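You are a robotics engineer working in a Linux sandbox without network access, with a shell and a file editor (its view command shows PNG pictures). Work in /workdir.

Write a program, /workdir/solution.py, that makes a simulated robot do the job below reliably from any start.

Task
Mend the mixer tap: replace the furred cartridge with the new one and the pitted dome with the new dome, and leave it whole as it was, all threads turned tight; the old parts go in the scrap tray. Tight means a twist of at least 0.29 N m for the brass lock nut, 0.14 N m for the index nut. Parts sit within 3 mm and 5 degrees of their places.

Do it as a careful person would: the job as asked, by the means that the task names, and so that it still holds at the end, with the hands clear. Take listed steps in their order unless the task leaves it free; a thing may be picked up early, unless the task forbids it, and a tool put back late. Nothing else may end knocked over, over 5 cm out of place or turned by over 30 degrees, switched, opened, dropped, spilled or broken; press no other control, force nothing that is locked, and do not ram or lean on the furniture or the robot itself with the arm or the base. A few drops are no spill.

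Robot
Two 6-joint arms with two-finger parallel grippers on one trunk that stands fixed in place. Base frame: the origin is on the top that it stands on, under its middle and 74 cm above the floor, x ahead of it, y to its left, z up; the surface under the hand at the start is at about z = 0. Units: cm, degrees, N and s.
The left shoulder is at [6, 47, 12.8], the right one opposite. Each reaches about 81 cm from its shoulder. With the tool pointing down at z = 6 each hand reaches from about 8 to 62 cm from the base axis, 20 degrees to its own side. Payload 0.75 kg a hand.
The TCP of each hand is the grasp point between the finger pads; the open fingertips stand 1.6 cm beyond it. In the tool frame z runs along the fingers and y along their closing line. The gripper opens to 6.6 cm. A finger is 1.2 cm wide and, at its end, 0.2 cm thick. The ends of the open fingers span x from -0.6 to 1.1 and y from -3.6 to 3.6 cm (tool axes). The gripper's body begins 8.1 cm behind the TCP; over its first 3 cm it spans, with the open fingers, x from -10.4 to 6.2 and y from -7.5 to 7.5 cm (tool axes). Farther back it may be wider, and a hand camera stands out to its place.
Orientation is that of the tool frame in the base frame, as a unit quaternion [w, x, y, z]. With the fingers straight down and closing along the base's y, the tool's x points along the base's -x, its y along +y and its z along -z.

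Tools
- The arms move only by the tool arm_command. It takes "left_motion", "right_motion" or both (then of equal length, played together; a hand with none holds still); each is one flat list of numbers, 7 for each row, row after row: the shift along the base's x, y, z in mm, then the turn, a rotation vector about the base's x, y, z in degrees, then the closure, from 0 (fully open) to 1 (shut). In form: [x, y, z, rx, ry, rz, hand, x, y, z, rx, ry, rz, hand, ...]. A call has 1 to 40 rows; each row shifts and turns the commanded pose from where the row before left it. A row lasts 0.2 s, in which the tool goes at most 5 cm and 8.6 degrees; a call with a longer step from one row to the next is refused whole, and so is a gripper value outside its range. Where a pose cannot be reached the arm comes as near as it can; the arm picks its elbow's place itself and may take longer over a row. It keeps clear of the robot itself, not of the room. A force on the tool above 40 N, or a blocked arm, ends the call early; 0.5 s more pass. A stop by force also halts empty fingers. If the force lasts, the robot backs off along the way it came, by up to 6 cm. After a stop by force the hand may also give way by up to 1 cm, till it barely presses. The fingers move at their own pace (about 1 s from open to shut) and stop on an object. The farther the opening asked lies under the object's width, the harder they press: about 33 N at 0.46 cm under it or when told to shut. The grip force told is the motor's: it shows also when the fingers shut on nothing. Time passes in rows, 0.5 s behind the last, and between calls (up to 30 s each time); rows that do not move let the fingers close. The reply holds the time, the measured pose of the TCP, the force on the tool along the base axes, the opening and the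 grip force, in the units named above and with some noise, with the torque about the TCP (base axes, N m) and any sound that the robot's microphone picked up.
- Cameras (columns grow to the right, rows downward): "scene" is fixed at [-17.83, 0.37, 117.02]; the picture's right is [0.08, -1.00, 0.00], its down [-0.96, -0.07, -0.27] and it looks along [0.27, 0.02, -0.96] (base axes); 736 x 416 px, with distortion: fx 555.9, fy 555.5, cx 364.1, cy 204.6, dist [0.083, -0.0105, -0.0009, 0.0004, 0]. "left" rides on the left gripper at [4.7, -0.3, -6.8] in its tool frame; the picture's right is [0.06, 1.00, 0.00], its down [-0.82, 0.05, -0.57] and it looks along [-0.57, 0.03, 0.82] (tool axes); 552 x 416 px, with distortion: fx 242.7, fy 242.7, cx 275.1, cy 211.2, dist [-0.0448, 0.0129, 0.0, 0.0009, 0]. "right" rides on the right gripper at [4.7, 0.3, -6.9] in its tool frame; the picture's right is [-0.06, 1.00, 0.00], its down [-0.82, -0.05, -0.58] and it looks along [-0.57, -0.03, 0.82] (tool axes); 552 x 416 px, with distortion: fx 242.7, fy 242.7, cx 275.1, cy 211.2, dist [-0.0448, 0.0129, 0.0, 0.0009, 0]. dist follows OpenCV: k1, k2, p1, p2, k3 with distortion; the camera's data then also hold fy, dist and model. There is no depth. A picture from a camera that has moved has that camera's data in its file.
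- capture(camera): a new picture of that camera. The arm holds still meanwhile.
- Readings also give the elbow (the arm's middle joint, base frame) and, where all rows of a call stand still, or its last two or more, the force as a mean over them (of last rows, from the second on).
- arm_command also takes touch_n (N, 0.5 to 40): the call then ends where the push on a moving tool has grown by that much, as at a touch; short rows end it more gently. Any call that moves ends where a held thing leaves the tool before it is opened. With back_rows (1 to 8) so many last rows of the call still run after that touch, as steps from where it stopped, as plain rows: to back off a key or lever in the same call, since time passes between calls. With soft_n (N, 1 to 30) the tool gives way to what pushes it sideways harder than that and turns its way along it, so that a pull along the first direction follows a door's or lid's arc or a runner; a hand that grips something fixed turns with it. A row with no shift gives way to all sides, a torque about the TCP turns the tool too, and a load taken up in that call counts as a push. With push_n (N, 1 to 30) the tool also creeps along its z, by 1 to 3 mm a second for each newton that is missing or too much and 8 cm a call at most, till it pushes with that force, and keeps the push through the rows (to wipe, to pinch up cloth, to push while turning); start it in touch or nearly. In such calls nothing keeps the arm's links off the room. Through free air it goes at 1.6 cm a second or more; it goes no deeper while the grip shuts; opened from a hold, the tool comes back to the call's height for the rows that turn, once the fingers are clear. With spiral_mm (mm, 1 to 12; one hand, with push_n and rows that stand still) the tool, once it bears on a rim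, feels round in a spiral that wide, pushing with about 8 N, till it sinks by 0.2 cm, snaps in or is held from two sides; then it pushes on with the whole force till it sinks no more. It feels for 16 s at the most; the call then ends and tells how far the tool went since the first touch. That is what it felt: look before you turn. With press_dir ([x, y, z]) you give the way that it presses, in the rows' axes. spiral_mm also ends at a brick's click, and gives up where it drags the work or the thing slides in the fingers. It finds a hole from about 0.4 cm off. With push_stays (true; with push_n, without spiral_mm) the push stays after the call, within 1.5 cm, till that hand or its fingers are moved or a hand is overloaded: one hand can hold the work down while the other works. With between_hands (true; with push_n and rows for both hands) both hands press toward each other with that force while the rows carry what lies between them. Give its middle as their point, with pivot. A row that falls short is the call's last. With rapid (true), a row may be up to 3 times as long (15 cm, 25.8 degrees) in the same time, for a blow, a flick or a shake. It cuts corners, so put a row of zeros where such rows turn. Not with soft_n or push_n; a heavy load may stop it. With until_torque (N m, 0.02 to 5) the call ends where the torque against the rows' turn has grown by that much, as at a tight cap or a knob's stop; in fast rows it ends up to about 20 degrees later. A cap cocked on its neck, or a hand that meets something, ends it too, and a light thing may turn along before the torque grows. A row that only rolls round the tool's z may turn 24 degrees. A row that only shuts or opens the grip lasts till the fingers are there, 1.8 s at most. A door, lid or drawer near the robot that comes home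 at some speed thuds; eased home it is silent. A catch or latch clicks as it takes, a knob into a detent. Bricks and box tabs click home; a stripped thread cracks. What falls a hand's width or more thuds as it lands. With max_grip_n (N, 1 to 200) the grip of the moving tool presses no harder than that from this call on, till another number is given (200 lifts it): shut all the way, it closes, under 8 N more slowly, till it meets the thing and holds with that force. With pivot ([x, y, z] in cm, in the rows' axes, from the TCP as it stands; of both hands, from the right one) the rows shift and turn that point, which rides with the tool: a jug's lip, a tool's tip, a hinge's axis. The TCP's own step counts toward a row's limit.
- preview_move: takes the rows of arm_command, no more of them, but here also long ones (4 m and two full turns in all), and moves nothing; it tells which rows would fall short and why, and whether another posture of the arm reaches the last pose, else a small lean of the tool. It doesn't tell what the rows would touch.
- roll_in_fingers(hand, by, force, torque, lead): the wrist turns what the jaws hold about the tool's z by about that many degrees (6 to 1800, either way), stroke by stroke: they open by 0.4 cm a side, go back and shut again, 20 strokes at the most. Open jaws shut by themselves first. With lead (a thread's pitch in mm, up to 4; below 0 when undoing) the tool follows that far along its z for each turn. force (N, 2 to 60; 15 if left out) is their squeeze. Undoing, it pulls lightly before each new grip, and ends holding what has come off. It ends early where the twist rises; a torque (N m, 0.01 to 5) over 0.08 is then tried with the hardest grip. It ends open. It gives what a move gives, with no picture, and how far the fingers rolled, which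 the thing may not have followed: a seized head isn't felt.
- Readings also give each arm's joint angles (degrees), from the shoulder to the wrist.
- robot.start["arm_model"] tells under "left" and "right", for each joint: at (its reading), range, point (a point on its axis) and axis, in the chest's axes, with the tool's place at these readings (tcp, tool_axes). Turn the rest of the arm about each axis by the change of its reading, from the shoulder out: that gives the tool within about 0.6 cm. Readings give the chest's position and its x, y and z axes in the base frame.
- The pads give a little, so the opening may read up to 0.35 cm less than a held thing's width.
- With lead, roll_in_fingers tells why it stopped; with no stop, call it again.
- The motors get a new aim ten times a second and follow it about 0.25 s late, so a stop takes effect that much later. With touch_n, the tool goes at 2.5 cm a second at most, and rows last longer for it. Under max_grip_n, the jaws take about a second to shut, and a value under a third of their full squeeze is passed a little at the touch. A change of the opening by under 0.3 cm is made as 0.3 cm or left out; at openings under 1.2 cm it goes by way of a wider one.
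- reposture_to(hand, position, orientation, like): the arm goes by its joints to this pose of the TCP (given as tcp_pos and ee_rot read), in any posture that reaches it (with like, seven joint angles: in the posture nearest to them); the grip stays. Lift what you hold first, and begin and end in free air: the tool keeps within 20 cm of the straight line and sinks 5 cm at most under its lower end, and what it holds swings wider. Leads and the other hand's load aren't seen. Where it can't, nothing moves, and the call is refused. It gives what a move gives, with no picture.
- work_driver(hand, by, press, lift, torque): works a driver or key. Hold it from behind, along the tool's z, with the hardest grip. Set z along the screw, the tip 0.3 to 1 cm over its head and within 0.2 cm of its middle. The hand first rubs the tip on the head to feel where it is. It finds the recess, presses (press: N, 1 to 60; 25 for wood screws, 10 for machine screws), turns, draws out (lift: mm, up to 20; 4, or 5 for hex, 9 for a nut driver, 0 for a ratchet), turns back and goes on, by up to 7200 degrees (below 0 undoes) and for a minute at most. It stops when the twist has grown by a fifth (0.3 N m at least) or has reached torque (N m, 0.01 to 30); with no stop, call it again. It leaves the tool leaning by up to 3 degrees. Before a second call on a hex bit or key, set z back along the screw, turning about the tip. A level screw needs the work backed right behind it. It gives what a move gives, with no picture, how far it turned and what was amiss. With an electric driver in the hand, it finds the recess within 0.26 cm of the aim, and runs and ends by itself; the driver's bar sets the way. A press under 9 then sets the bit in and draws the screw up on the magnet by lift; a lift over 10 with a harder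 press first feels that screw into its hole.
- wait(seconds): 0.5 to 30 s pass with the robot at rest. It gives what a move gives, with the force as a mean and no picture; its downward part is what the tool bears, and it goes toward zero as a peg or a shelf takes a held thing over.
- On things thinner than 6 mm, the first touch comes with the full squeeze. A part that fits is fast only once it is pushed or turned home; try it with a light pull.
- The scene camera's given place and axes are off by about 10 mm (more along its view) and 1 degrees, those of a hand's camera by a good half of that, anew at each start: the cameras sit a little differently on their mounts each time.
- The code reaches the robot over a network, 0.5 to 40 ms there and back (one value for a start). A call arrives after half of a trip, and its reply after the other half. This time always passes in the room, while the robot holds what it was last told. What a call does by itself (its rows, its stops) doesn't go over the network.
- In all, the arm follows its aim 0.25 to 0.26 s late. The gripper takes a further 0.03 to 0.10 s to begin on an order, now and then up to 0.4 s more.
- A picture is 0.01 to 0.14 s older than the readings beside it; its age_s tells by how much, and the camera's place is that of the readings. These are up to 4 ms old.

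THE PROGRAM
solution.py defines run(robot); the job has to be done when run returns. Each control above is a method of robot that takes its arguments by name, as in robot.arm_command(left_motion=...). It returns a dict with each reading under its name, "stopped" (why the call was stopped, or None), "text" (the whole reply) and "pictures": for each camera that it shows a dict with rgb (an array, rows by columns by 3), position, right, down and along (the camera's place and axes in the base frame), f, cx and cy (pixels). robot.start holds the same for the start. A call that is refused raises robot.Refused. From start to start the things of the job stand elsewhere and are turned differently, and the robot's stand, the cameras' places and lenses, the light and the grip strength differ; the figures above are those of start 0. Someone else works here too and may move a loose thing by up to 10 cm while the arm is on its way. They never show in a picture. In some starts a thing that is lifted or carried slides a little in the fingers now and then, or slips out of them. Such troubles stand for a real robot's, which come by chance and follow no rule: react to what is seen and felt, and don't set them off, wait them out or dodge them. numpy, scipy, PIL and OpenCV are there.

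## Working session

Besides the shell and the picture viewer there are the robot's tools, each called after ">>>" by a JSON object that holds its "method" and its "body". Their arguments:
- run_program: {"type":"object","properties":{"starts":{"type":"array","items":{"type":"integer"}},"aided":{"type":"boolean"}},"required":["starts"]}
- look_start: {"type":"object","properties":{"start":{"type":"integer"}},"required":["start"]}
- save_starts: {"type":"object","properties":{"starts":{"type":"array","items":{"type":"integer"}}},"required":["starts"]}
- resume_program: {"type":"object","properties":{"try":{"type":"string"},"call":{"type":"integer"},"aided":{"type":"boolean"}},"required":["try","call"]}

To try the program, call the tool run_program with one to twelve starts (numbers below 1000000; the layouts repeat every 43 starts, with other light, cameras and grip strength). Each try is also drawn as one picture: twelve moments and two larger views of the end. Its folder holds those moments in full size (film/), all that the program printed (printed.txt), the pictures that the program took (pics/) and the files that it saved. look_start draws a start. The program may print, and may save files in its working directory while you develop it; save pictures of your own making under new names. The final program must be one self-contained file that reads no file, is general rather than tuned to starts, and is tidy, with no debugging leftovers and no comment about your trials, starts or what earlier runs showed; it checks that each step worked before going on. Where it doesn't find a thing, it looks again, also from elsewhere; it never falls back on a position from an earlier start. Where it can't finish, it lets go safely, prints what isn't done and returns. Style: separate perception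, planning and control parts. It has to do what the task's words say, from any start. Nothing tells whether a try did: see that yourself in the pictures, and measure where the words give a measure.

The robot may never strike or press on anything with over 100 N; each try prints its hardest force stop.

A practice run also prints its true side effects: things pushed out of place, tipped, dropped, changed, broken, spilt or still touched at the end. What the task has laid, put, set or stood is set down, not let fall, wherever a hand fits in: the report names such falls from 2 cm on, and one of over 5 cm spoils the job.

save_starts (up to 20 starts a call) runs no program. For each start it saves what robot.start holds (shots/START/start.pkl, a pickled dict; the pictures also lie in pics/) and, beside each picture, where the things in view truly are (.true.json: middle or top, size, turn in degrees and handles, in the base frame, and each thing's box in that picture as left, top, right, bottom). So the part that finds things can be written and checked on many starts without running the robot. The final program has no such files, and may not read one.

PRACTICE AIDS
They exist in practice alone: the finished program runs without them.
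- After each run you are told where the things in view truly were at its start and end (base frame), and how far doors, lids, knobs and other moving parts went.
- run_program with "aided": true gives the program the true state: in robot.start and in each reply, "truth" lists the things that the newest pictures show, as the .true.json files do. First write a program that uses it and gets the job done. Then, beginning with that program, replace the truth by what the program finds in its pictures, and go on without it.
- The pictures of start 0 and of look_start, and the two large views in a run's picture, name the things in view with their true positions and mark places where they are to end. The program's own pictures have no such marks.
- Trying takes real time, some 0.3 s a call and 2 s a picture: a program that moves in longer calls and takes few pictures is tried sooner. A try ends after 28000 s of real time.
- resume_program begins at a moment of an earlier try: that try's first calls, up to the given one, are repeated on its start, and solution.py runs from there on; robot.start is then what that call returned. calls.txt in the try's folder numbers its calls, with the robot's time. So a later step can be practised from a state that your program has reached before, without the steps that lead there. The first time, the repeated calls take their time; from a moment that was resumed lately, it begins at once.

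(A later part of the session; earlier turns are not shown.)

```bash
cd /workdir/dev && cat p4_hand.py
```

```text
class Hand(Arm):
    """An arm with its camera: it looks, carries parts, and works on the tap."""

    GRIP_FORCE = 30.0
    HOVER = 3.5
    STROKE = 235.0
    SURE = 0.28

    def __init__(self, robot, side, bench):
        super().__init__(robot, side, ArmModel(robot.start, side))
        self.bench, self.calibration = bench, Calibration(self.model)
        self.calibrated = False
        self.part, self.hold = None, None

    # --- looking ---

    def picture(self):
        self.rest(2)
        return self.robot.capture(camera=self.side)["pictures"][self.side]["rgb"]

    def look(self, past_load=True):
        rgb = self.picture()
        covered = finger_shadows(self.model.lens, self.model.mount(), self.width)
        if self.part and past_load:
            points = self.model.mount().to_local(surface(self.part.shape, self.hold) * [1.1, 1.1, 1])
            covered.append(cv2.convexHull(self.model.lens.project(points).astype(np.float32))[:, 0])
        view = View(rgb, self.model.lens, self.model.camera(self.q), covered, self.q)
        if self.calibrated and past_load and view.camera.p[2] > 20:
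            self.bench.note(view)
        return view

    def look_at(self, target, turned=0.0, height=None):
        """A picture of `target`, the camera `turned` from outward: from above, or aslant from this height."""
        obstacles = self.bench.hazards(target) if height else self.bench.obstacles()
        pose = viewpoint(self.model, obstacles, target, heading(target - self.chain.shoulder) + turned,
                         20 if height else 0, height or max(self.carry_height, 24.0), 14.0 if self.part else 0.0)
        if pose is None:
            return None
        self.go(pose)
        return self.look()

    def look_round(self, target, turns, height=None):
        return list(filter(None, (self.look_at(target, turned, height) for turned in turns)))

    def measure(self, part, near, reach):
        """The pose of a part that stands on the level of `near`, in a new picture; or None."""
        sightings = find(self.look(), part.shape, near, reach, count=3)
        return sightings[0].pose if sightings and sightings[0].score > self.SURE else None

    def see_on_tap(self, part):
        """The pose of the tap's topmost part, or None. One picture will do only where the part shows
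        near its seat and is expected there; else it is seen from three sides."""
        seat, rise, views = self.bench.seat(part, self.tap), Bench.MOST_PROUD + 0.5, []
        for turned in (None, 70, -70):
            if turned is not None:
                self.go(self.over_tap(max(self.pose.p[2], self.bench.top + 2.6), self.outward + turned))
            views.append(self.look())
            if self.bench.proud < 1.0:
                sighting = find_on_tap(views[-1], part.shape, seat, rise)
                if sighting.score > self.SURE and sighting.pose.p[2] < part.seat + 0.8:
                    return sighting.pose
        sighting = find_leaning(views, part.shape, seat, rise)
        return sighting.pose if sighting.score > self.SURE else None

    def inspect(self):
        """Measure how the held part sits in the fingers; returns whether it shows there."""
        closing = self.pose.R[:, 1]
        ahead = unit(np.cross(closing, UP))
        frame = Pose(self.pose.p, np.c_[ahead, closing, np.cross(ahead, closing)])
        view = self.look(past_load=False)
        view.camera = frame.inverse() @ view.camera
        sighting = find_held(view, self.part.shape, frame.inverse() @ self.pose @ self.hold)
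        if sighting.score > self.SURE:
            self.hold = self.pose.inverse() @ frame @ sighting.pose
        return sighting.score > self.SURE

    # --- calibrating ---

    def wake(self):
        """Open the hand at a safe height and find out how its camera sits."""
        self.anchor()
        self.open()
        for pose in survey_poses(self.model)[-2:] + [rest_pose(self.model)]:
            self.glide(pose)
            if self.calibration.fit_fingers(self.picture(), self.width) > 0.6:
                return
        raise Trouble("the fingers don't show in the hand's camera")

    def _views_of_tap(self, stations):
        views = []
        for back, z, turned, pitch in stations:
            point = at_height(self.tap, z) - level(self.outward) * back
            pose = self.model.reaching(hand_pose(point, self.outward + turned, pitch), Chain.BENT_ELBOW)
            if pose is not None:
                self.go(pose)
                views.append(self.look())
        return views

    def calibrate(self, guess, spread, shape, height):
        """Calibrate the arm on the tap, whose topmost part has this shape; returns the pictures, or None."""
        fit = self.calibration
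        fit.marks, self.model.errors[:6] = [], 0.0
        fit.expect_tap(guess, spread, 10.0)
        views = self._views_of_tap([(14, 30, 0, 20), (9, 29, 0, 5), (5, 29, 45, 0), (5, 29, -45, 0)])
        fit.fit_tap(views, shape, height, reach=6.0, screws=0)
        if len(fit.marks) < 2:
            return None
        if LEVER in self.bench.mounted and self.bench.tap is None:
            lever = spin(views, LEVER.shape, standing(at_height(self.tap, LEVER.seat)))
            fit.expect_tap(standing(self.tap, heading(lever.R[:, 0]) - SPOUT_HEADING), spread, 10.0)
        fit.fit_tap(views, shape, height, reach=2.0, screws=14)
        fit.fit_tap(views, shape, height, reach=1.5, screws=6)
        views += self._views_of_tap([(1, 25, -110, 0), (0, 25, -55, 0), (0, 25, 0, 0), (0, 25, 55, 0), (1, 25, 110, 0),
                                     (12, 24.5, 0, 25)])
        for reach, screws in ((1.5, 9), (0.8, 3)):
            fit.fit_tap(views, shape, height, reach, screws)
        self.calibrated = fit.quality() >= 14
        return views if self.calibrated else None

    @property
    def tap(self):
        """The foot of the tap's axis, as this hand has measured it."""
        return self.calibration.tap_pose().p

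    @property
    def outward(self):
        """The heading from the shoulder to the tap."""
        return heading(self.tap - self.chain.shoulder)

    # --- moving about ---

    @property
    def foot(self):
        """The held part's foot."""
        return self.pose.to_world(self.hold.p)

    @property
    def carry_height(self):
        return self.bench.top + 1.6 + (np.linalg.norm(self.hold.p) if self.part else 1.6)

    def go(self, goal):
        """Rise, cross and come down to `goal`."""
        vias = route(self.model, self.q, goal, self.carry_height, self.width, self.bench.obstacles())
        if vias is None:
            raise Trouble("a pose is out of reach")
        for pose, step in ((vias[0], 2.0), *((via, 3.0) for via in vias[1:]), (goal, 1.5)):
            if self.astray(pose) and not self.glide(pose, step):
                raise Trouble("the arm was stopped on its way")
            if not self.anchored:
                self.anchor()

    def astray(self, pose):
        return np.linalg.norm(self.error(pose)) > 0.4 or np.linalg.norm(rotvec_of(pose.R @ self.pose.R.T)) > 2

    def retreat(self):
        if not self.anchored and self.pose.p[2] > self.carry_height:
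            self.anchor()
        self.go(rest_pose(self.model))

    def placing(self, place, rise=0.0):
        """The pose of the hand at which the held part is so far above `place`."""
        return place.shifted(UP * rise) @ self.hold.inverse()

    # --- picking up and setting down ---

    def grip(self, part, place, grasp):
        """Come down on the part at `place`, aiming by the camera if it stands, and shut the fingers."""
        self.open(part.opening)
        self.go(self.hover_over(grasp))
        floor = place.p[2]
        for _ in range(0 if leans(place) else 3):
            seen = self.measure(part, Pose(at_height(place.p, floor), place.R), 3.0)
            if seen is None or np.linalg.norm((seen.p - place.p)[:2]) > 1.8 or seen.R[:, 0] @ place.R[:, 0] < 0.98:
                raise Trouble(f"the {part.name} is not where it was")
            shift, place = seen.p - place.p, seen
            grasp = grasp.shifted(shift)
            if np.linalg.norm(shift[:2]) < 0.25:
                break
            self.settle(self.hover_over(grasp), within=0.08)
        self._come_down_and_shut(part, place, grasp)

    def grip_on_tap(self, part, yaw):
        """Grip the tap's topmost part, with this yaw unless it leans; returns its pose, or None if it isn't there."""
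        self.open(part.opening)
        self.go(self.over_tap(max(part.seat + part.grip + 3.0, self.bench.top + 2.0), yaw))
        place = self.see_on_tap(part)
        if place is None:
            return None
        if leans(place):
            grasp = leaning_grasp(self.model, part, place)
        else:
            rise = place.p[2] - part.seat
            grasp = self.on_axis(part.seat + part.grip + (rise if rise > 0.25 else 0.0), yaw)
            place = standing(grasp.p - UP * part.grip, heading(place.R[:, 0]))
        if np.linalg.norm(rotvec_of(grasp.R @ self.pose.R.T)) > 10:
            self.go(self.hover_over(grasp))
        self._come_down_and_shut(part, place, grasp)
        return place

    def _come_down_and_shut(self, part, place, grasp):
        self.settle(self.hover_over(grasp), within=0.08)
        if self.slide(grasp, 4.0, step=0.7) > 0.5:
            raise Trouble(f"something is in the way of the fingers at the {part.name}")
        self.settle(grasp, within=0.06)
        self.shut_on(part)
        self.hold = self.pose.inverse() @ place

    def hover_over(self, grasp):
        poses = [grasp.shifted(UP * rise) for rise in (self.HOVER, 3.0, 2.5, 2.0)]
        return next((pose for pose in poses if self.model.joints_for(pose) is not None), poses[-1])

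    def shut_on(self, part):
        if abs(self.close(self.GRIP_FORCE) - part.width) > 0.3:
            raise Trouble(f"the fingers don't hold the {part.name}")
        self.held = self.width

    def carry(self, part):
        """The gripped part is free: lift it a little and see how it sits."""
        self.part = part
        self.bench.loose.pop(part, None)
        self.bench.fallen.discard(part)
        if part in self.bench.mounted:
            self.bench.take_off(part)
            rise = self.bench.top + 0.8 - self.foot[2]
        else:
            rise = 4.0
        self.glide(self.model.reaching(self.pose.shifted(UP * max(rise, 0.3))) or self.pose, step=0.6)
        self.inspect()

    def release(self, width):
        self.relax()
        self.part = None
        self.open(min(width, MAX_OPENING))

    def let_go(self):
        """Lower whatever the fingers hold until it rests, and open them."""
        if self.held:
            self.slide(self.pose.shifted(-UP * (self.foot[2] + 1.0 if self.part else 2.0)), 3.0, step=0.4)
        self.release(max(self.width + 1.2, 4.0))

    def set_down(self, place):
        """Lower the held part until it rests at `place`, let go and see that it stands."""
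        part, bench = self.part, self.bench
        self.go(self.placing(place, 3.5))
        self.inspect()
        self.settle(self.placing(place, 1.2), self.hold.p, within=0.12)
        self.slide(self.placing(place, -1.0), 3.0, step=0.2)
        if self.foot[2] - place.p[2] > 1.6:
            raise Trouble(f"the {part.name} meets something before it stands")
        place = bench.loose[part] = Pose(at_height(self.foot, place.p[2]), place.R)
        bench.fallen.add(part)
        self.release(part.width + 1.2)
        self.glide(self.pose.shifted(UP * self.HOVER), step=0.8)
        if not leans(place):
            seen = self.measure(part, place, 2.0)
            if seen is None:
                raise Trouble(f"the {part.name} doesn't stand where it was put")
            bench.loose[part] = Pose(at_height(seen.p, place.p[2]), seen.R)
            bench.fallen.discard(part)

    def turn_over(self, place, first, last):
        """Turn over the lever, which lies on its back: roll the hand till the bar hangs down, stand the bar on its
        tip, and swing the hub down about that, so that it swivels between the pads."""
        swing = lever_swing(place, last)
        self.grip(LEVER, place, first)
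        self.glide(first.shifted(UP * (LEVER_LENGTH + 2.0)), step=1.0)
        self.glide(swing[0].shifted(UP * 2.0), step=1.0)
        self.slide(swing[0].shifted(-UP), 3.0)
        for pose in swing[1:]:
            self.lean(pose, 4.0)
        self.slide(self.pose.shifted(-UP), 3.0)
        self.release(LEVER.opening)
        self.glide(self.pose.shifted(UP * self.HOVER), step=0.8)

    # --- working on the tap ---

    def on_axis(self, z, yaw):
        return hand_pose(at_height(self.tap, z), yaw)

    def over_tap(self, z, yaw):
        pose = self.model.reaching(self.on_axis(z, yaw), Chain.BENT_ELBOW)
        if pose is None:
            raise Trouble("the tap is out of reach")
        return pose

    def stroke_yaw(self, way):
        """The yaw from which a full stroke can be turned: `way` is 1 to tighten and -1 to undo."""
        return self.outward + way * self.STROKE / 2

    def rises(self, travel, force):
        """Pull the gripped part straight up; returns whether it comes along by `travel`."""
        return self.slide(self.pose.shifted(UP * travel), force, step=0.35) < 0.3

    def _grip_again(self, part, z, way):
        """Let go of the nut, turn back for a new stroke and grip it at the height z."""
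        self.release(part.width + 1.1)
        goal = self.on_axis(z, self.stroke_yaw(way))
        self.roll(self.model.joints_for(goal)[5] - self.q[5])
        self.settle(goal, within=0.06)
        self.shut_on(part)

    def unscrew(self, part):
        """Undo the gripped nut under a steady light pull, so that it rises as soon as it is free."""
        thread = THREADS[part]
        for stroke in range(1, int(thread.turns * 360 / self.STROKE) + 7):
            free = self.pose.p[2] + 0.25
            self.lean(self.pose.shifted(UP * 0.35), -4.0)
            for _ in range(5):
                if self.pose.p[2] < free:
                    self.roll(-self.STROKE / 5)
            self.press(UP * 0.3)
            if self.pose.p[2] > free and self.rises(0.9, 7.0):
                return
            risen = min(stroke * self.STROKE / 360, thread.turns) * thread.pitch
            self._grip_again(part, part.seat + part.grip + risen, -1)
        raise Trouble(f"the {part.name} doesn't come off its thread")

    def lower_onto_tap(self, attitude):
        """Lower the held part along the tap's axis until it rests, feeling round where it catches."""
        def over(offset, z):
            return self.placing(Pose(at_height(self.tap + offset, z), attitude))

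        fitting = FITTINGS[self.part]
        force = fitting.force if abs(upright_pitch(self.hold)) < 12 else min(fitting.force, 8.0)
        above = over(0, max(fitting.entry, self.bench.top) + 1.3)
        self.go(self.model.reaching(above) or above)
        start = max(fitting.entry, self.bench.top) + 0.5
        offsets = [0, 0] + [level(a) * r for r, step in ((0.15, 90), (0.3, 60)) for a in range(0, 360, step)]
        for offset in offsets:
            if not self.inspect() or self.hold.inverse().p[2] < self.part.grip - 0.7:
                raise Trouble(f"the {self.part.name} doesn't sit right in the fingers")
            for z in sorted({min(start, max(self.foot[2], fitting.entry + 0.5)), fitting.entry + 0.5}, reverse=True):
                if self.model.joints_for(over(offset, z)) is not None:
                    self.settle(over(offset, z), self.hold.p, within=0.04 if z < fitting.entry + 0.6 else 0.15)
            self.slide(over(offset, fitting.entry - 0.8), min(force, 6.0), step=0.2)
            if self.foot[2] < fitting.entry - 0.2:
                self.slide(over(0, self.part.seat - 0.5), force, step=0.3)
                if self.foot[2] < fitting.deep and np.linalg.norm((self.foot - self.tap)[:2]) < 0.7:
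                    return
            self.slide(over(offset, fitting.entry + 0.5), 25.0, step=0.4)
        raise Trouble(f"the {self.part.name} doesn't go onto the tap")

    def _tighten(self, thread, running, step):
        """One stroke. Returns how far it turned and, once the nut is tight, the twist beyond the `running` one."""
        turned, firm = 0.0, []
        while turned < self.STROKE - 1:
            angle = min(3.0 if firm else step, self.STROKE - turned)
            self.roll(angle)
            turned += angle
            if self.twist - np.median(running) < 0.65 * thread.tight:
                firm = []
                running.append(self.twist)
                continue
            firm.append(self.steady_twist() - np.median(running))
            slipping = len(firm) >= 6 and np.mean(firm[-3:]) < np.mean(firm[-6:-3]) + 0.005
            if firm[-1] > 1.6 * thread.tight or (slipping and np.mean(firm[-4:]) > 1.15 * thread.tight):
                return turned, max(firm)
        return turned, None

    def screw_on(self, part):
        """Turn the gripped nut, which rests on its thread, until it is tight; returns the twist it took."""
        thread, total, running = THREADS[part], 0.0, [0.1] * 3
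        while total < (thread.turns + 4) * 360:
            self.lean(self.pose, 1.5)
            early = total + self.STROKE < 0.66 * thread.turns * 360
            turned, twist = self._tighten(thread, running, 40.0 if early else 10.0)
            total += turned
            if twist is not None:
                self.roll(-1.0)
                self.release(part.opening)
                if total < 0.55 * thread.turns * 360:
                    raise Trouble(f"the {part.name} jams on its thread")
                return twist
            self._grip_again(part, part.seat + part.grip + 0.15, 1)
        raise Trouble(f"the {part.name} doesn't get tight")

    def rise_from(self, part):
        """Take the open fingers straight up from the tap's topmost part."""
        self.open(part.opening)
        above = Pose(at_height(self.pose.p, part.seat + self.bench.proud + part.grip + 3.0), self.pose.R)
        self.glide(self.model.reaching(above) or above, step=0.8)

    def push_home(self, part):
        """Press on a face of the tap's topmost part with both fingertips, till it snaps in or goes no farther."""
        near = np.linalg.norm((self.pose.p - self.tap)[:2]) < 3 and abs(self.q[5]) < 150
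        yaw = yaw_of(self.pose) if near else self.outward
        seated = self.on_axis(part.seat + PUSHES[part].face + 1.6, yaw)
        above = seated.shifted(UP * (self.bench.proud + 1.5))
        self.go(above.shifted(UP * 0.5))
        self.open(PUSHES[part].opening)
        self.settle(above, within=0.06)
        self.slide(seated.shifted(-UP * 0.6), 28.0, step=0.25, until="snap")
        self.relax()
        self.glide(self.pose.shifted(UP * 2.0), step=0.8)
        self.bench.proud = 0.0
```

```bash
cd /workdir/dev && cat p5_job.py
```

```text
# ======================================================================================
# The job
# ======================================================================================


class Job:
    TRIES = 5

    def __init__(self, robot):
        self.robot, self.bench = robot, Bench()
        self.right, self.left = Hand(robot, "right", self.bench), Hand(robot, "left", self.bench)
        self.hand = self.right

    def steps(self):
        return [("finding the tap", self.survey),
                ("taking off the index nut", lambda: self.remove(INDEX_NUT)),
                ("taking off the lever", lambda: self.remove(LEVER)),
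                ("scrapping the pitted dome", lambda: self.discard(OLD_DOME)),
                ("taking off the lock nut", lambda: self.remove(LOCK_NUT)),
                ("scrapping the furred cartridge", lambda: self.discard(OLD_CARTRIDGE)),
                ("fitting the new cartridge", lambda: self.install(NEW_CARTRIDGE)),
                ("tightening the lock nut", lambda: self.install(LOCK_NUT)),
                ("fitting the new dome", lambda: self.install(NEW_DOME)),
                ("fitting the lever", lambda: self.install(LEVER)),
                ("tightening the index nut", lambda: self.install(INDEX_NUT)),
                ("checking the scrap tray", self.check_scrap)]

    # --- finding things ---

    def survey(self):
        bench, hand = self.bench, self.right
        if abs(self.left.pose.p[1]) < 38:
            self.left.retreat()
        hand.wake()
        views = []
        for pose in survey_poses(hand.model):
            hand.glide(pose)
            views.append(hand.look())
        middle = standing((28, 0, OLD_DOME.seat))
        domes = [seen for view in views for seen in find(view, OLD_DOME.shape, middle, 24.0, 3.0, count=3)]
        for dome in sorted(domes, key=lambda seen: -seen.score)[:4]:
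            close_views = hand.calibrate(standing(at_height(dome.pose.p, 0)), 20.0, INDEX_NUT.shape, INDEX_NUT.seat)
            if close_views:
                break
        else:
            raise Trouble("the tap is not to be seen")
        views += close_views
        self.square_up(views)
        bench.tap = hand.calibration.tap_pose()
        lever = spin(close_views, LEVER.shape, standing(at_height(hand.tap, LEVER.seat)))
        lever = refine(close_views, LEVER.shape, lever, lever, [0.05, 0.05, 0.1, 0, 0, 5])
        bench.lever_heading = heading(lever.R[:, 0])
        for view in views:
            bench.note(view)
        bench.tray = find_tray(views, hand.chain.shoulder + [20, 17, 0], 32.0)
        for part in (NEW_CARTRIDGE, NEW_DOME):
            seen = max((seen for view in views for seen in self.candidates(view, part)), key=lambda seen: seen.score, default=None)
            if seen:
                bench.loose[part] = seen.pose
            else:
                self.locate(part)

    def square_up(self, views):
        """Turn the calibrated frame so that the foot of the robot's mast lies where it belongs."""
        hand = self.right
        for view in views:
            view.camera = hand.model.camera(view.joints)
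        feet = [seen.pose.p for view in views for seen in find(view, MAST_FOOT, standing(MAST_PLACE), 4.0, 0.2, count=1)
                if seen.score > 0.2]
        if feet:
            foot = np.median(feet, 0)
            hand.calibration.swing(heading(MAST_PLACE - hand.chain.shoulder) - heading(foot - hand.chain.shoulder))
        for view in views:
            view.camera = hand.model.camera(view.joints)

    def candidates(self, view, part, near=None, reach=45.0):
        """Sightings of a loose part that don't coincide with anything else that is known."""
        others = cKDTree(self.bench.things(without=part)[:, :2])
        near = standing(self.bench.ground(self.bench.tap.p + [0, -15, 0] if near is None else near))
        return [seen for seen in find(view, part.shape, near, reach, 0.2)
                if seen.score > Hand.SURE and others.query(seen.pose.p[:2])[0] > 0.5 * part.shape.radius]

    def wider_views(self):
        hand = self.hand
        for pose in survey_poses(hand.model):
            hand.go(pose)
            yield hand.look()
        for turned, side in itertools.product((0, 70, -70), range(0, 360, 90)):
            yield hand.look_at(self.bench.tap.p + level(side + 45) * 13, turned)
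        picture = self.robot.capture(camera="scene")["pictures"]["scene"]
        yield View(picture["rgb"], Lens(picture), given_pose(picture))

    def confirm(self, part, near, reach):
        for turned in (0, 70, -70):
            view = self.hand.look_at(near, turned)
            for seen in self.candidates(view, part, near, reach) if view else ():
                return seen.pose
        return None

    def seek_standing(self, part, last):
        """The pose of a part that stands near `last` or anywhere else; or None."""
        place = self.confirm(part, last.p, 14.0) if last else None
        for view in filter(None, self.wider_views()) if place is None else ():
            for seen in self.candidates(view, part)[:2]:
                place = self.confirm(part, seen.pose.p, 4.0)
                if place:
                    return place
        return place

    def covered_spots(self, part, last):
        """Spots that used to be vacant and are not now: first those around `last`, then farther out."""
        bench, tried = self.bench, []
        near = bench.ground(last.to_world(UP * part.shape.height / 2) if last else bench.tap.p)
        for middle in [near] + [near + level(side) * 18 for side in range(0, 360, 90)]:
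            views, vacant = self.hand.look_round(middle, (0, 70, -70)), bench.vacant(part, middle)
            spots = find_covered(views, vacant, part.shape.radius) if views and len(vacant) else []
            for spot in sorted(map(bench.ground, spots), key=lambda spot: np.linalg.norm(spot - near))[:4]:
                if all(np.linalg.norm(spot - other) > 1.5 for other in tried):
                    tried.append(spot)
                    yield spot
        place = self.seek_standing(part, last)
        if place:
            yield bench.ground(place.p)

    def seek_fallen(self, part, last):
        """The pose of a part that may have come to rest any way up, from close views; or None."""
        for spot in self.covered_spots(part, last):
            views = self.hand.look_round(spot, (-100, 0, 100), part.shape.height + 6.0)
            place = find_fallen(views, part.shape, spot) if len(views) > 1 else None
            if place and self.bench.room_for(part, place.to_world(UP * part.shape.height / 2)) > 0.9:
                return place
        return None

    def locate(self, part):
        """Where the loose part is now."""
        last = self.bench.loose.get(part)
        place = None if part in self.bench.fallen else self.seek_standing(part, last)
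        place = place or self.seek_fallen(part, last)
        if place is None:
            raise Trouble(f"the {part.name} is not to be seen")
        self.bench.loose[part] = place
        return place

    def locate_tray(self):
        """Find the tray anew; what stands in it has moved with it."""
        bench, last = self.bench, self.bench.tray
        inside = [part for part, pose in bench.loose.items() if bench.in_tray(pose.p)]
        views = self.hand.look_round(last.p, (30, -30)) if last else []
        tray = find_tray(views, last.p, 20.0) if views else None
        wider = filter(None, self.wider_views())
        while tray is None:
            views.append(next(wider, None))
            if views[-1] is None:
                raise Trouble("the scrap tray is not to be seen")
            tray = find_tray(views, self.right.chain.shoulder + [20, 17, 0], 36.0)
        bench.tray = tray
        for part in inside:
            bench.loose[part] = bench.loose[part].shifted(tray.p - last.p)

    # --- moving parts ---

    def use(self, hand):
        """Work with this hand from now on, the other one out of its way."""
        if hand is not self.hand:
            self.hand.retreat()
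            self.hand = hand
        if not hand.calibrated:
            hand.wake()
            top = self.bench.mounted[-1] if self.bench.mounted else None
            if not hand.calibrate(self.bench.tap, 0.3, top.shape if top else TAP_BODY, top.seat if top else 0.0):
                raise Trouble(f"the {hand.side} hand doesn't find the tap")

    def plan_pick(self, hand, part, place):
        """The best grasp of a loose part with which this hand can also bring it to the tap."""
        outward = heading(self.bench.tap.p - hand.chain.shoulder)
        at_tap = at_height(self.bench.tap.p + level(outward) * (2.5 if hand is self.left else 0.0), self.bench.top + part.grip)
        pitches = [pitch for pitch in (0, 10, -10, 20, -20, 30, -30, 40)
                   if hand.model.joints_for(hand_pose(at_tap, outward + (150 if pitch < 0 else 0), pitch)) is not None]
        yaws = np.arange(0, 360, 15)
        if part is LEVER:
            yaws = heading(place.R[:, 0]) + np.array([0, 25, -25, 155, -155])
        poses = [hand_pose(place.p + UP * part.grip, yaw, pitch) for yaw in yaws for pitch in pitches]
        return choose_grasp(hand.model, self.bench.obstacles(part), poses, part.opening, self.bench.top + 1.0)

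    def stand_up(self, part):
        """Find the loose part and, if it has fallen over, tip it up by quarter turns; returns its pose."""
        hand = self.hand
        for _ in range(self.TRIES):
            place = self.locate(part)
            if not leans(place):
                return place
            obstacles = self.bench.obstacles(part)
            grasps = tipping_grasps(hand.model, obstacles, part, place)
            if grasps and part is LEVER:
                hand.turn_over(place, *grasps)
                continue
            grasp = grasps[0] if grasps else fallen_grasp(hand.model, obstacles, part, place, MOVING)
            if grasp is None:
                break
            hand.grip(part, place, grasp)
            hand.carry(part)
            self.park()
        raise Trouble(f"the {part.name} has fallen over and can't be stood up")

    def pick(self, part):
        """Find the loose part and take it, with the right hand unless the left has much more room."""
        self.use(self.right)
        place = self.stand_up(part)
        hand, grasp = self.right, self.plan_pick(self.right, part, place)
        if grasp is None or grasp.room < 1.0:
            other = self.plan_pick(self.left, part, place)
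            if other and (grasp is None or other.room > grasp.room + 0.7):
                hand = self.left
        self.use(hand)
        if hand is self.left:
            place = self.locate(part)
            grasp = self.plan_pick(hand, part, place)
        if grasp is None or grasp.room < 0:
            raise Trouble(f"the fingers can't get at the {part.name}")
        hand.grip(part, place, grasp.pose)
        hand.carry(part)

    def detach(self, part):
        """Take the topmost part off the tap; returns False if it isn't there."""
        self.use(self.right)
        hand = self.hand
        yaw = hand.outward
        if part in THREADS:
            yaw = hand.stroke_yaw(-1)
        elif part is LEVER:
            yaw = self.bench.lever_heading + (180 if abs(wrap(self.bench.lever_heading - yaw)) > 150 else 0)
        place = hand.grip_on_tap(part, yaw)
        if place is None:
            self.bench.take_off(part)
            self.bench.lose(part, hand.tap)
            return False
        if part in THREADS and not leans(place):
            hand.unscrew(part)
        elif not hand.rises(max(1.5, TAP_BODY.height + 0.3 - hand.foot[2]), 30.0):
            raise Trouble(f"the {part.name} doesn't come off")
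        hand.carry(part)
        return True

    def fetch(self, part):
        if not (part in self.bench.mounted and self.detach(part)):
            self.pick(part)

    def plan_put(self, spot, turned=None, least_room=-np.inf):
        """The roomiest pose of the held part on `spot`, with this heading if one is given; or None.

        A part that can't be brought upright yet is laid so that it can be tipped up next."""
        hand, part, obstacles = self.hand, self.hand.part, self.bench.obstacles()
        places = resting_poses(part, hand.hold, spot, range(0, 360, 15) if turned is None else [turned])
        poses = [hand.placing(place) for place in places
                 if not leans(place) or tipping_grasps(hand.model, obstacles, part, place)]
        grasp = choose_grasp(hand.model, obstacles, poses, min(MAX_OPENING, part.width + 1.2), 3.5)
        return grasp.pose @ hand.hold if grasp and grasp.room > least_room else None

    def park(self):
        """Set the held part down on a bare spot."""
        hand, part, bench = self.hand, self.hand.part, self.bench
        for _ in range(2 * self.TRIES):
            spot = bench.parking_spot(part, hand.chain.shoulder)
            if spot is None:
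                break
            bench.taken_spots.append(spot.p)
            place = self.plan_put(spot.p, heading(spot.R[:, 0]) if part is LEVER else None, least_room=0.3)
            view = hand.look_at(spot.p) if place else None
            if view and spot_is_bare(view, part.shape, spot):
                hand.set_down(place)
                bench.taken_spots.pop()
                return
        raise Trouble(f"there is no room to put the {part.name} down")

    def scrap(self):
        """Set the held part down in the scrap tray."""
        bench, part = self.bench, self.hand.part
        self.locate_tray()
        place = self.plan_put(bench.tray_spot(part))
        if place is None:
            raise Trouble(f"the hand can't bring the {part.name} into the tray")
        self.hand.set_down(place)
        if not bench.in_tray(bench.loose[part].p, 0.7 * part.shape.radius):
            raise Trouble(f"the {part.name} is not in the tray")

    def scrapped(self, part):
        """Whether the part is seen in the scrap tray."""
        if part in self.bench.mounted:
            return False
        self.use(self.right)
        self.locate_tray()
        return self.bench.in_tray(self.locate(part).to_world(UP * part.shape.height / 2))

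    def mount(self, part):
        """Bring the held part onto the tap and make it fast."""
        hand, bench = self.hand, self.bench
        self.right.heard, self.left.heard = [], []
        place = self.plan_put(at_height(hand.tap, part.seat), bench.lever_heading if part is LEVER else None)
        if place is None or leans(place):
            raise Trouble(f"the hand can't bring the {part.name} onto the tap")
        hand.lower_onto_tap(place.R)
        bench.put_on(part, hand.foot[2])
        hand.release(part.opening)
        if part in THREADS:
            self.tighten(part)
        seated = self.sits(part)
        if part in PUSHES and not seated:
            self.use(self.right)
            self.hand.push_home(part)
            seated = self.sits(part)
        if not seated:
            raise Trouble(f"the {part.name} doesn't sit in its place")

    def tighten(self, part):
        """Grip the nut that rests on its thread squarely, and screw it on."""
        self.hand.rise_from(part)
        self.use(self.right)
        place = self.hand.grip_on_tap(part, self.hand.stroke_yaw(1))
        if place is None or leans(place) or place.p[2] > FITTINGS[part].deep + 0.3:
            raise Trouble(f"the {part.name} doesn't rest on its thread")
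        twist = self.hand.screw_on(part)
        self.bench.proud = 0.0
        print(f"The {part.name} is tightened to about {twist:.2f} N m.")

    def sits(self, part):
        """Whether the part that has just been fitted is seen in its place; the lever must have snapped in, too."""
        hand, bench = self.hand, self.bench
        hand.rise_from(part)
        seen = hand.see_on_tap(part)
        if seen is None or leans(seen):
            raise Trouble(f"the {part.name} doesn't stand upright on the tap")
        rise = seen.p[2] - part.seat
        bench.proud = rise if rise > 0.28 else 0.0
        if part is LEVER and abs(wrap(heading(seen.R[:, 0]) - bench.lever_heading)) > 3.0:
            raise Trouble("the lever doesn't point the way it did")
        return not bench.proud and (part is not LEVER or "snap" in hand.heard)

    # --- steps, each tried again after a mishap ---

    def remove(self, part):
        self.persist(part, self.park)

    def discard(self, part):
        self.persist(part, self.scrap, done=self.scrapped)

    def install(self, part):
        self.persist(part, lambda: self.mount(part))

    def check_scrap(self):
        for part in (OLD_DOME, OLD_CARTRIDGE):
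            self.discard(part)

    def persist(self, part, finish, done=None):
        """Unless it is `done` with, take the part from wherever it is and `finish` with it."""
        for attempt in range(1, self.TRIES + 1):
            try:
                if attempt > 1:
                    self.free_hand()
                if attempt > 2 and part in self.bench.loose:
                    self.bench.fallen.add(part)
                if not (done and done(part)):
                    self.fetch(part)
                    finish()
                return
            except Trouble as trouble:
                self.note_loss(part)
                if attempt == self.TRIES:
                    raise
                print(f"{str(trouble).capitalize()}; trying again.")

    def note_loss(self, part):
        """A part that has left the fingers is sought below them: on the tap, if that is there."""
        hand, bench = self.hand, self.bench
        if hand.part and not hand.held:
            if np.linalg.norm((hand.foot - hand.tap)[:2]) < 3:
                bench.put_on(hand.part, hand.foot[2])
            else:
                bench.lose(hand.part, hand.foot)
            hand.part = None
        if part in bench.mounted:
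            bench.proud = Bench.MOST_PROUD

    def free_hand(self):
        """Put down what the hand holds, or let go of what it grips, and rise."""
        hand = self.hand
        if hand.part:
            self.park()
        else:
            hand.let_go()
        above = Pose(at_height(hand.pose.p, max(hand.pose.p[2], hand.carry_height)), hand.pose.R)
        hand.go(hand.model.reaching(above) or above)

    def stand_clear(self):
        for move in (self.free_hand, self.hand.let_go, self.hand.retreat):
            try:
                move()
            except Trouble as trouble:
                print(f"In bringing the hand clear: {trouble}.")


def run(robot):
    job = Job(robot)
    steps = job.steps()
    try:
        while steps:
            steps[0][1]()
            steps.pop(0)
    except (Trouble, robot.Refused) as trouble:
        print(f"Stopped: {trouble}. Not done: {', '.join(name for name, _ in steps)}.")
    job.stand_clear()
    if not steps:
        print("The tap is mended.")
```

```bash
cd /workdir/dev && cat x_dev.py dev.sh mk.sh L G M pv.py pz.py ed.py rl.py
```

```text
# ---- development harness: logging only ----
import pickle,time,traceback,os,resource
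np.set_printoptions(precision=2, suppress=True, linewidth=220)
LOGF=None; META=[]; DEV=dict(n=0,truth=None,job=None,depth=0,pic=0,t=0)
def log(*a):
    global LOGF
    if LOGF is None: LOGF=open('log.txt','w')
    print('%4d'%DEV['n']+' '*DEV['depth'],*a,file=LOGF); LOGF.flush()
class Spy:
    def __init__(s,robot): s.robot=robot; s.start=robot.start; s.Refused=robot.Refused
    def __getattr__(s,name):
        def f(**kw):
            DEV['n']+=1; r=getattr(s.robot,name)(**kw)
            if name=='capture': DEV['truth']=r.get('truth'); DEV['pic']+=1; return r
            extra=[l for l in r['text'].split('\n') if l and not l.startswith(('t:','left_','right_','chest','right joints allow','left joints allow','stops so far','taken'))]
            if extra: log('TEXT',name,extra)
            DEV['t']=r['t']
            return r
        return f
def fmt(x):
    if isinstance(x,Part): return x.name
    if isinstance(x,Shape): return next((p.name for p in ALLP if p.shape is x),'shape')
    if isinstance(x,Pose): return '%s/%.0f'%(x.p,heading(x.R[:,0])) if x.R[2,2]>0.5 else '%s/side%.0f'%(x.p,heading(x.R[:,2])) if x.R[2,2]>-0.3 else '%s/y%.0f/t%.0f'%(x.p,yaw_of(x),np.degrees(np.arccos(min(1,-x.R[2,2]))))
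    if isinstance(x,Sighting): return '%s s%.2f'%(fmt(x.pose),x.score)
    if isinstance(x,Grasp): return '%s room %.1f'%(fmt(x.pose),x.room)
    if isinstance(x,float): return '%.2f'%x
    if isinstance(x,np.ndarray): return str(x) if x.size<=6 and x.ndim==1 else '.'
    if isinstance(x,(list,tuple)): return '['+', '.join(fmt(v) for v in x[:3])+']'
    if isinstance(x,(View,Hand,Job,ArmModel)) or callable(x): return getattr(x,'side','') or '.'
    return str(x)
ALLP=[INDEX_NUT,LEVER,LOCK_NUT,OLD_DOME,NEW_DOME,OLD_CARTRIDGE,NEW_CARTRIDGE]
def truth_of(part):
    for t in DEV['truth'] or []:
        if part.name in t['name'] and 'centre' in t:
            c=np.array([*t['centre'][:2],t['foot_top_z'][0]],float)
            if part is LEVER: c-=level(t['yaw']+270)*3.45
            return c,t['yaw']+270,t['tilt']
def traced(cls,name,enter=False,after=None):
    f=getattr(cls,name)
    def g(*a,**k):
        if enter: log('>',name,*map(fmt,a[1:])); DEV['depth']+=1
        try: r=f(*a,**k)
        except Trouble as e:
            if not getattr(e,'told',0): e.told=1; log('!! TROUBLE in',name,e,'p',DEV['job'].hand.pose.p,'w',DEV['job'].hand.width)
            raise
        finally: DEV['depth']-=enter
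        if not enter: log(name,*map(fmt,a[1:]),'->',fmt(r),*(after(a,r) if after else ()))
        return r
    setattr(cls,name,g)
for n in('survey','remove','discard','stand_up','seek_fallen','seek_standing','install','pick','detach','park','scrap','mount','locate','locate_tray','free_hand','sits','check_scrap'): traced(Job,n,True)
for n in('plan_pick','plan_put'): traced(Job,n)
for n in('grip','grip_on_tap','set_down','unscrew','screw_on','lower_onto_tap','push_home','calibrate','turn_over'): traced(Hand,n,True)
def vs(h,part,pose):
    t=truth_of(part)
    if not t or pose is None: return ()
    T=DEV.get('tap'); return ('TRUE',t[0],'tilt',t[2],'err',pose.p-t[0]-(h.tap-T if T is not None else 0))
traced(Hand,'measure',after=lambda a,r:vs(a[0],a[1],r))
traced(Hand,'inspect',after=lambda a,r:(a[0].part.name,'hold',a[0].hold.p,'pitch %.1f'%upright_pitch(a[0].hold),'s%.2f'%DEV['held'].score,*vs(a[0],a[0].part,a[0].pose@a[0].hold)))
traced(Hand,'slide',after=lambda a,r:('p',a[0].pose.p,'F',a[0].force))
traced(Hand,'close'); traced(Hand,'see_on_tap',after=lambda a,r:('s%.2f'%DEV['ontap'].score,*vs(a[0],a[1],r))); traced(Hand,'_tighten',after=lambda a,r:('z %.2f'%a[0].pose.p[2],np.array(DEV.pop('tw',[])[-22:])))
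traced(Calibration,'fit_fingers'); traced(Calibration,'swing')
traced(Calibration,'fit_tap',after=lambda a,r:([len(m[1]) for m in a[0].marks],'q',a[0].quality(),a[0].model.errors,a[0].tap))
_roll=Hand.roll
def roll(s,a,**k):
    r=_roll(s,a,**k)
    if 0<a<50: DEV.setdefault('tw',[]).append(s.twist)
    return r
Hand.roll=roll
_settle=Hand.settle
def settle(s,g,point=(0,0,0),**k):
    r=_settle(s,g,point,**k)
    if not r: log('settle failed',s.error(g,point))
    return r
Hand.settle=settle
_find,_held,_ontap=find,find_held,find_on_tap
def find_on_tap(view,shape,seat,rise):
    r=DEV['ontap']=_ontap(view,shape,seat,rise); META.append(dict(kind='ontap',pic=view.pic,shape=fmt(shape),near=tuple(seat),reach=rise,cam=tuple(view.camera),res=[(tuple(r.pose),r.score)])); return r
_read=Arm._read
def read(s,r):
    _read(s,r)
    if hasattr(s,'aim'):
        st=[f.name for f in traceback.extract_stack() if f.name not in('g','read','_call','_send','_follow','f','<lambda>')][-4:]
        DEV.setdefault('cf',open('steps.txt','w')) if 'cf' not in DEV else 0
        print(DEV['n'],s.side[0],'/'.join(st),s.pose.p,'j6 %.0f'%s.q[5],'F',s.force,'tw %.2f w %.2f'%(s.twist,s.width),'lag',s.aim-s.q,file=DEV['cf'],flush=True)
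Arm._read=read
def find(view,shape,near,reach,*a,**k):
    r=_find(view,shape,near,reach,*a,**k); META.append(dict(kind='find',pic=view.pic,shape=fmt(shape),near=tuple(near),reach=reach,cam=tuple(view.camera),res=[(tuple(x.pose),x.score) for x in r]))
    if DEV['job'].bench.tap and 'locate' in ''.join(x.name for x in traceback.extract_stack()) or reach in(3.,2.): log('   find',view.pic,fmt(shape),fmt(r))
    return r
def find_held(view,shape,exp):
    r=DEV['held']=_held(view,shape,exp); META.append(dict(kind='held',pic=view.pic,shape=fmt(shape),near=tuple(exp),cam=tuple(view.camera),res=[(tuple(r.pose),r.score)])); return r
_vinit=View.__init__
def vinit(s,rgb,lens,camera,covered=(),joints=None):
    _vinit(s,rgb,lens,camera,covered,joints); s.pic=DEV['pic']; h=DEV['job'].hand
    META.append(dict(kind='view',pic=s.pic,lens=lens.__dict__,cam=tuple(camera),covered=covered,q=joints,side=h.side,w=h.width,tool=tuple(h.pose),errors=h.model.errors.copy(),truth=DEV['truth'],tap=h.tap))
View.__init__=vinit
_survey=Job.survey
def survey(s):
    T={t['name']:t for t in s.robot.start.get('truth',[])}
    _survey(s); b=s.bench
    if 'index nut' in T: DEV['tap']=at_height(T['index nut']['centre'],0)
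    log('TAP',fmt(b.tap),'true',DEV.get('tap'),'lever %.1f'%b.lever_heading,'tray',fmt(b.tray),T.get('scrap tray',{}).get('centre'),[(p.name,v.p,T.get(p.name,{}).get('centre')) for p,v in b.loose.items()])
    im=np.zeros((*b.bare.shape,3),np.uint8); im[b.seen]=90; im[b.bare]=(90,160,210); im[b.white&~b.bare]=255; im=cv2.resize(im,None,fx=5,fy=5,interpolation=0)
    for P,col in((b.clutter(),None),(b.things(),(0,160,0))):
        for x,y,z in P[np.argsort(P[:,2])]: cv2.circle(im,(int((y+72.5)*5),int((x+14.5)*5)),1,col or ((0,0,255) if z>5 else (255,0,0)),-1)
    cv2.imwrite('map.png',im[::-1,::-1])
Job.survey=survey
_jinit=Job.__init__
def jinit(s,robot): _jinit(s,robot); DEV['job']=s
Job.__init__=jinit
_steps=Job.steps
Job.steps=lambda s:_steps(s)[:globals().get('NSTEPS',99)]
_run=run
def run(robot):
    t0=time.time(); c0=time.process_time()
    try: _run(Spy(robot))
    except Exception: log(traceback.format_exc()); raise
    finally:
        log('END t',DEV['t'],'real %.0f cpu %.0f mem %.0f'%(time.time()-t0,time.process_time()-c0,resource.getrusage(resource.RUSAGE_SELF).ru_maxrss/1024))
        h=DEV['job'].right; pickle.dump(dict(meta=META,errors=h.model.errors,tap=h.tap,start={k:v for k,v in robot.start.items()}),open('meta.pkl','wb'))
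_lean=find_leaning
def find_leaning(views,shape,seat,rise):
    r=_lean(views,shape,seat,rise); a=r.pose.R[:,2]; part=next(p for p in ALLP if p.shape is shape)
    log('find_leaning',[v.pic for v in views],fmt(r),'tilt %.0f dir %.0f'%(np.degrees(np.arccos(a[2])),heading(a)),'mid',r.pose.to_world(UP*shape.height/2),[(t['centre'],t['tilt']) for t in DEV['truth'] or [] if part.name in t['name']]); return r
_carry=Hand.carry
def carry(s,part):
    done=DEV.setdefault('dropped',set())
    if part.name in globals().get('DROP',()) and part not in done and part in s.bench.mounted:
        done.add(part); rng=np.random.default_rng(int(os.getcwd().split('start')[-1])*100+ALLP.index(part))
        lo,hi={INDEX_NUT:(1.2,3.2),LEVER:(2,4),OLD_DOME:(3,4.8),LOCK_NUT:(3,4.8),OLD_CARTRIDGE:(3.6,5.2)}[part]
        z=part.seat+rng.uniform(lo,hi); off=level(rng.uniform(0,360))*rng.uniform(0.05,0.15 if part is INDEX_NUT else 0.25)
        s.part=part; s.bench.take_off(part)
        goal=s.pose.shifted(at_height(s.tap+off,z)-s.foot); goal=s.model.reaching(goal)
        s.glide(goal,0.6); s.settle(goal); log('DROP',part.name,'foot',s.foot-s.tap)
        s.open(min(6.6,part.width+1.0)); s.rest(4); raise Trouble('test drop')
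    return _carry(s,part)
Hand.carry=carry
_lower=Hand.lower_onto_tap
def lower(s,turned):
    part=s.part; done=DEV.setdefault('dropped2',set())
    if part.name in globals().get('DROP2',()) and part not in done:
        done.add(part); rng=np.random.default_rng(int(os.getcwd().split('start')[-1])*100+50+ALLP.index(part))
        z=FITTINGS[part].entry+rng.uniform(0.2,1.3); off=level(rng.uniform(0,360))*rng.uniform(0.05,0.15 if part is INDEX_NUT else 0.25)
        above=s.placing(Pose(at_height(s.tap,max(FITTINGS[part].entry,s.bench.top)+1.3),turned)); s.go(s.model.reaching(above) or above); s.inspect()
        goal=s.placing(Pose(at_height(s.tap+off,z),turned)); goal=s.model.reaching(goal)
        s.settle(goal,s.hold.p); log('DROP',part.name,'foot',s.foot-s.tap)
        s.open(min(6.6,part.width+1.0)); s.rest(4); raise Trouble('test drop')
    return _lower(s,turned)
Hand.lower_onto_tap=lower

def tmid(part): return [(t['centre'],t['tilt']) for t in DEV['truth'] or [] if part.name in t['name']]
_bf=best_fit
def best_fit(views,shape,poses,shifts,spread):
    r=_bf(views,shape,poses,shifts,spread); DEV.setdefault('bf',[]).append(r)
    for v in views: META.append(dict(kind='fit',pic=v.pic,shape=fmt(shape),cam=tuple(v.camera),res=[(tuple(r.pose),r.score)]))
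    return r
_ff=find_fallen
def find_fallen(views,shape,spot):
    DEV['bf']=[]; t=time.process_time(); out=_ff(views,shape,spot); r=next((s for s in DEV['bf'] if s.pose is out),max(DEV['bf'],key=lambda s:s.score)); part=next(p for p in ALLP if p.shape is shape)
    del META[-len(DEV['bf'])*len(views):]
    for v in views: META.append(dict(kind='fallen',pic=v.pic,shape=fmt(shape),cam=tuple(v.camera),spot=spot,pics=[w.pic for w in views],res=[(tuple(r.pose),r.score)]))
    log('find_fallen',[v.pic for v in views],spot,fmt(r),'all',['%.2f'%s.score for s in DEV['bf']],'mid',r.pose.to_world(UP*shape.height/2),tmid(part),'%.0fs'%(time.process_time()-t),'OK' if out else 'NO'); return out
_fc=find_covered
def find_covered(views,vacant,height):
    r=_fc(views,vacant,height); META.append(dict(kind='covered',pic=-1,pics=[v.pic for v in views],vacant=vacant,height=height,res=[])); log('find_covered',[v.pic for v in views],[tuple(np.round(p[:2],1).tolist()) for p in r]); return r
_fg=fallen_grasp
def fallen_grasp(model,obstacles,part,place,pitches):
    r=_fg(model,obstacles,part,place,pitches)
    if 'plan_put' not in ''.join(x.name for x in traceback.extract_stack()): log('fallen_grasp',pitches,fmt(r))
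    return r
def spill(job):
    """FALL={name:(tilt,height)}: let the part topple onto a bare spot, once."""
    h=job.hand; part=h.part; done=DEV.setdefault('fell',set())
    if part.name not in globals().get('FALL',{}) or part in done: return
    done.add(part); tilt,z=FALL[part.name]; rng=np.random.default_rng(int(os.getcwd().split('start')[-1])*100+70+ALLP.index(part))
    spot=job.bench.parking_spot(part,h.chain.shoulder).p
    for k in range(400):
        goal=hand_pose(spot+UP*(z+part.grip+k//100),rng.uniform(0,360),upright_pitch(h.hold)+tilt-k//100*6); q=h.model.joints_for(goal)
        if q is not None and abs(q[5])<160 and clearance(h.model,q,6.6,job.bench.obstacles())>1.5 and route(h.model,h.q,goal,h.carry_height,h.width,job.bench.obstacles()): break
    else: log('no spill pose'); return
    h.go(goal); log('SPILL',part.name,h.foot); h.open(min(6.6,part.width+1.4)); h.rest(8); raise Trouble('test drop')
for n in('park','scrap','mount'):
    def wrapn(f):
        def g(s,*a): spill(s); return f(s,*a)
        return g
    setattr(Job,n,wrapn(getattr(Job,n)))
#!/bin/bash
cd /workdir/dev; cat p0_geometry.py p1_see.py p2_plan.py p3_arm.py p4_hand.py p5_job.py x_dev.py > ../solution.py; [ -n "$1" ] && echo "$1" >> ../solution.py; python3 -m py_compile ../solution.py; python3 -m pyflakes ../solution.py 2>/dev/null | head
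#!/bin/bash
cd /workdir/dev; cat "$@" > ../solution.py; python3 -m py_compile ../solution.py
#!/bin/bash
d=$(ls -d /workdir/runs/* | tail -1); echo $d; cat $d/log.txt
#!/bin/bash
# G n pattern : grep the last n logs
for d in $(ls -d /workdir/runs/* | tail -$1); do echo "== $(basename $d)"; grep -E "$2" $d/log.txt | cut -c1-${3:-260}; done
#!/bin/bash
cd /workdir; python3 dev/mont.py view/b.png ${2:-4} ${3:-0.85} $(ls $(ls -d runs/* | tail -1)/pics/*_right.png | tail -${1:-8})
# pv.py run:pic,pic ... : pictures with the fitted outlines
from rl import *
import sys
ims=[]
for a in sys.argv[1:]:
    r,ns=a.split(':'); R=Run(r)
    for n in map(int,ns.split(',')):
        im=R.rgb(n)
        if n in R.vm:
          for m in R.meta:
            if m['pic']==n and m['kind']!='view' and m['res'] and m['shape'] in BYNAME:
                v=R.view(n,m['cam']); p=Pose(*m['res'][0][0]); sh=BYNAME[m['shape']].shape
                for x in drawn(v,sh,p)[1]:
                    if 0<=x[0]<im.shape[1]-1 and 0<=x[1]<im.shape[0]-1: im[int(round(x[1])),int(round(x[0]))]=(0,255,0)
                cv2.putText(im,'%s %s %.2f'%(m['kind'],m['shape'],m['res'][0][1]),(5,32),0,0.5,(255,255,0),1)
        im=cv2.resize(im[...,::-1].copy(),(552,416)); cv2.putText(im,r+' %d'%n,(5,15),0,0.5,(0,255,255),1); ims.append(im)
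while len(ims)%3: ims.append(ims[0]*0)
cv2.imwrite('/workdir/dev/view/b.png',np.vstack([np.hstack(ims[i:i+3]) for i in range(0,len(ims),3)]))
# pz.py run:pic,pic ... : zoomed pictures with the fitted outlines (last fit of each picture)
from rl import *
import sys
ims=[]
for a in sys.argv[1:]:
    r,ns=a.split(':'); R=Run(r)
    for n in map(int,ns.split(',')):
        ms=[m for m in R.meta if m['pic']==n and m['kind']!='view' and m['res'] and m['shape'] in BYNAME]
        if not ms: continue
        m=ms[-1]; v=R.view(n,m['cam']); p=Pose(*m['res'][0][0]); sh=BYNAME[m['shape']].shape
        im=overlay(v,sh,p,300)[...,::-1].copy()
        cv2.putText(im,'%s %d %s %.2f e%.2f'%(r[3:],n,m['kind'],judge(v,sh,p),edge_match(v,*drawn(v,sh,p)[1:])),(3,12),0,0.42,(0,255,255),1); ims.append(im)
while len(ims)%5: ims.append(ims[0]*0)
cv2.imwrite('/workdir/dev/view/b.png',np.vstack([np.hstack(ims[i:i+5]) for i in range(0,len(ims),5)]))
def sub(f,*pairs):
    s=open(f).read()
    for a,b in pairs:
        if isinstance(a,tuple):
            i=s.index(a[0]); j=s.index(a[1],i) if a[1] else len(s); s=s[:i]+b+s[j:]
        else:
            assert a in s,(f,a); s=s.replace(a,b)
    open(f,'w').write(s)
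from see import *
exec(open('/workdir/dev/p2_plan.py').read())
BYNAME={p.name:p for p in PARTS.values()}
class Run:
    def __init__(s,tag):
        s.dir=sorted(glob.glob(f'/workdir/runs/{tag}*'))[-1]; d=pickle.load(open(s.dir+'/meta.pkl','rb')); s.__dict__.update(d)
        fs=[f for f in glob.glob(s.dir+'/pics/*.png') if not f.split('/')[-1].startswith('000')]
        s.files=[None]+sorted(fs,key=lambda f:int(f.split('/')[-1].split('_')[0]))
        s.vm={m['pic']:m for m in s.meta if m['kind']=='view'}
        s.model=ArmModel(s.start,'right'); s.model.errors=s.errors
    def rgb(s,k): return cv2.imread(s.files[k])[...,::-1].copy()
    def view(s,k,cam=None):
        m=s.vm[k]; c=Pose(*cam) if cam is not None else (s.model.camera(m['q']) if m['side']=='right' and m['q'] is not None else Pose(*m['cam']))
        v=View(s.rgb(k),mk(Lens,m['lens']),c,m['covered'],m['q']); v.pic=k; return v
```

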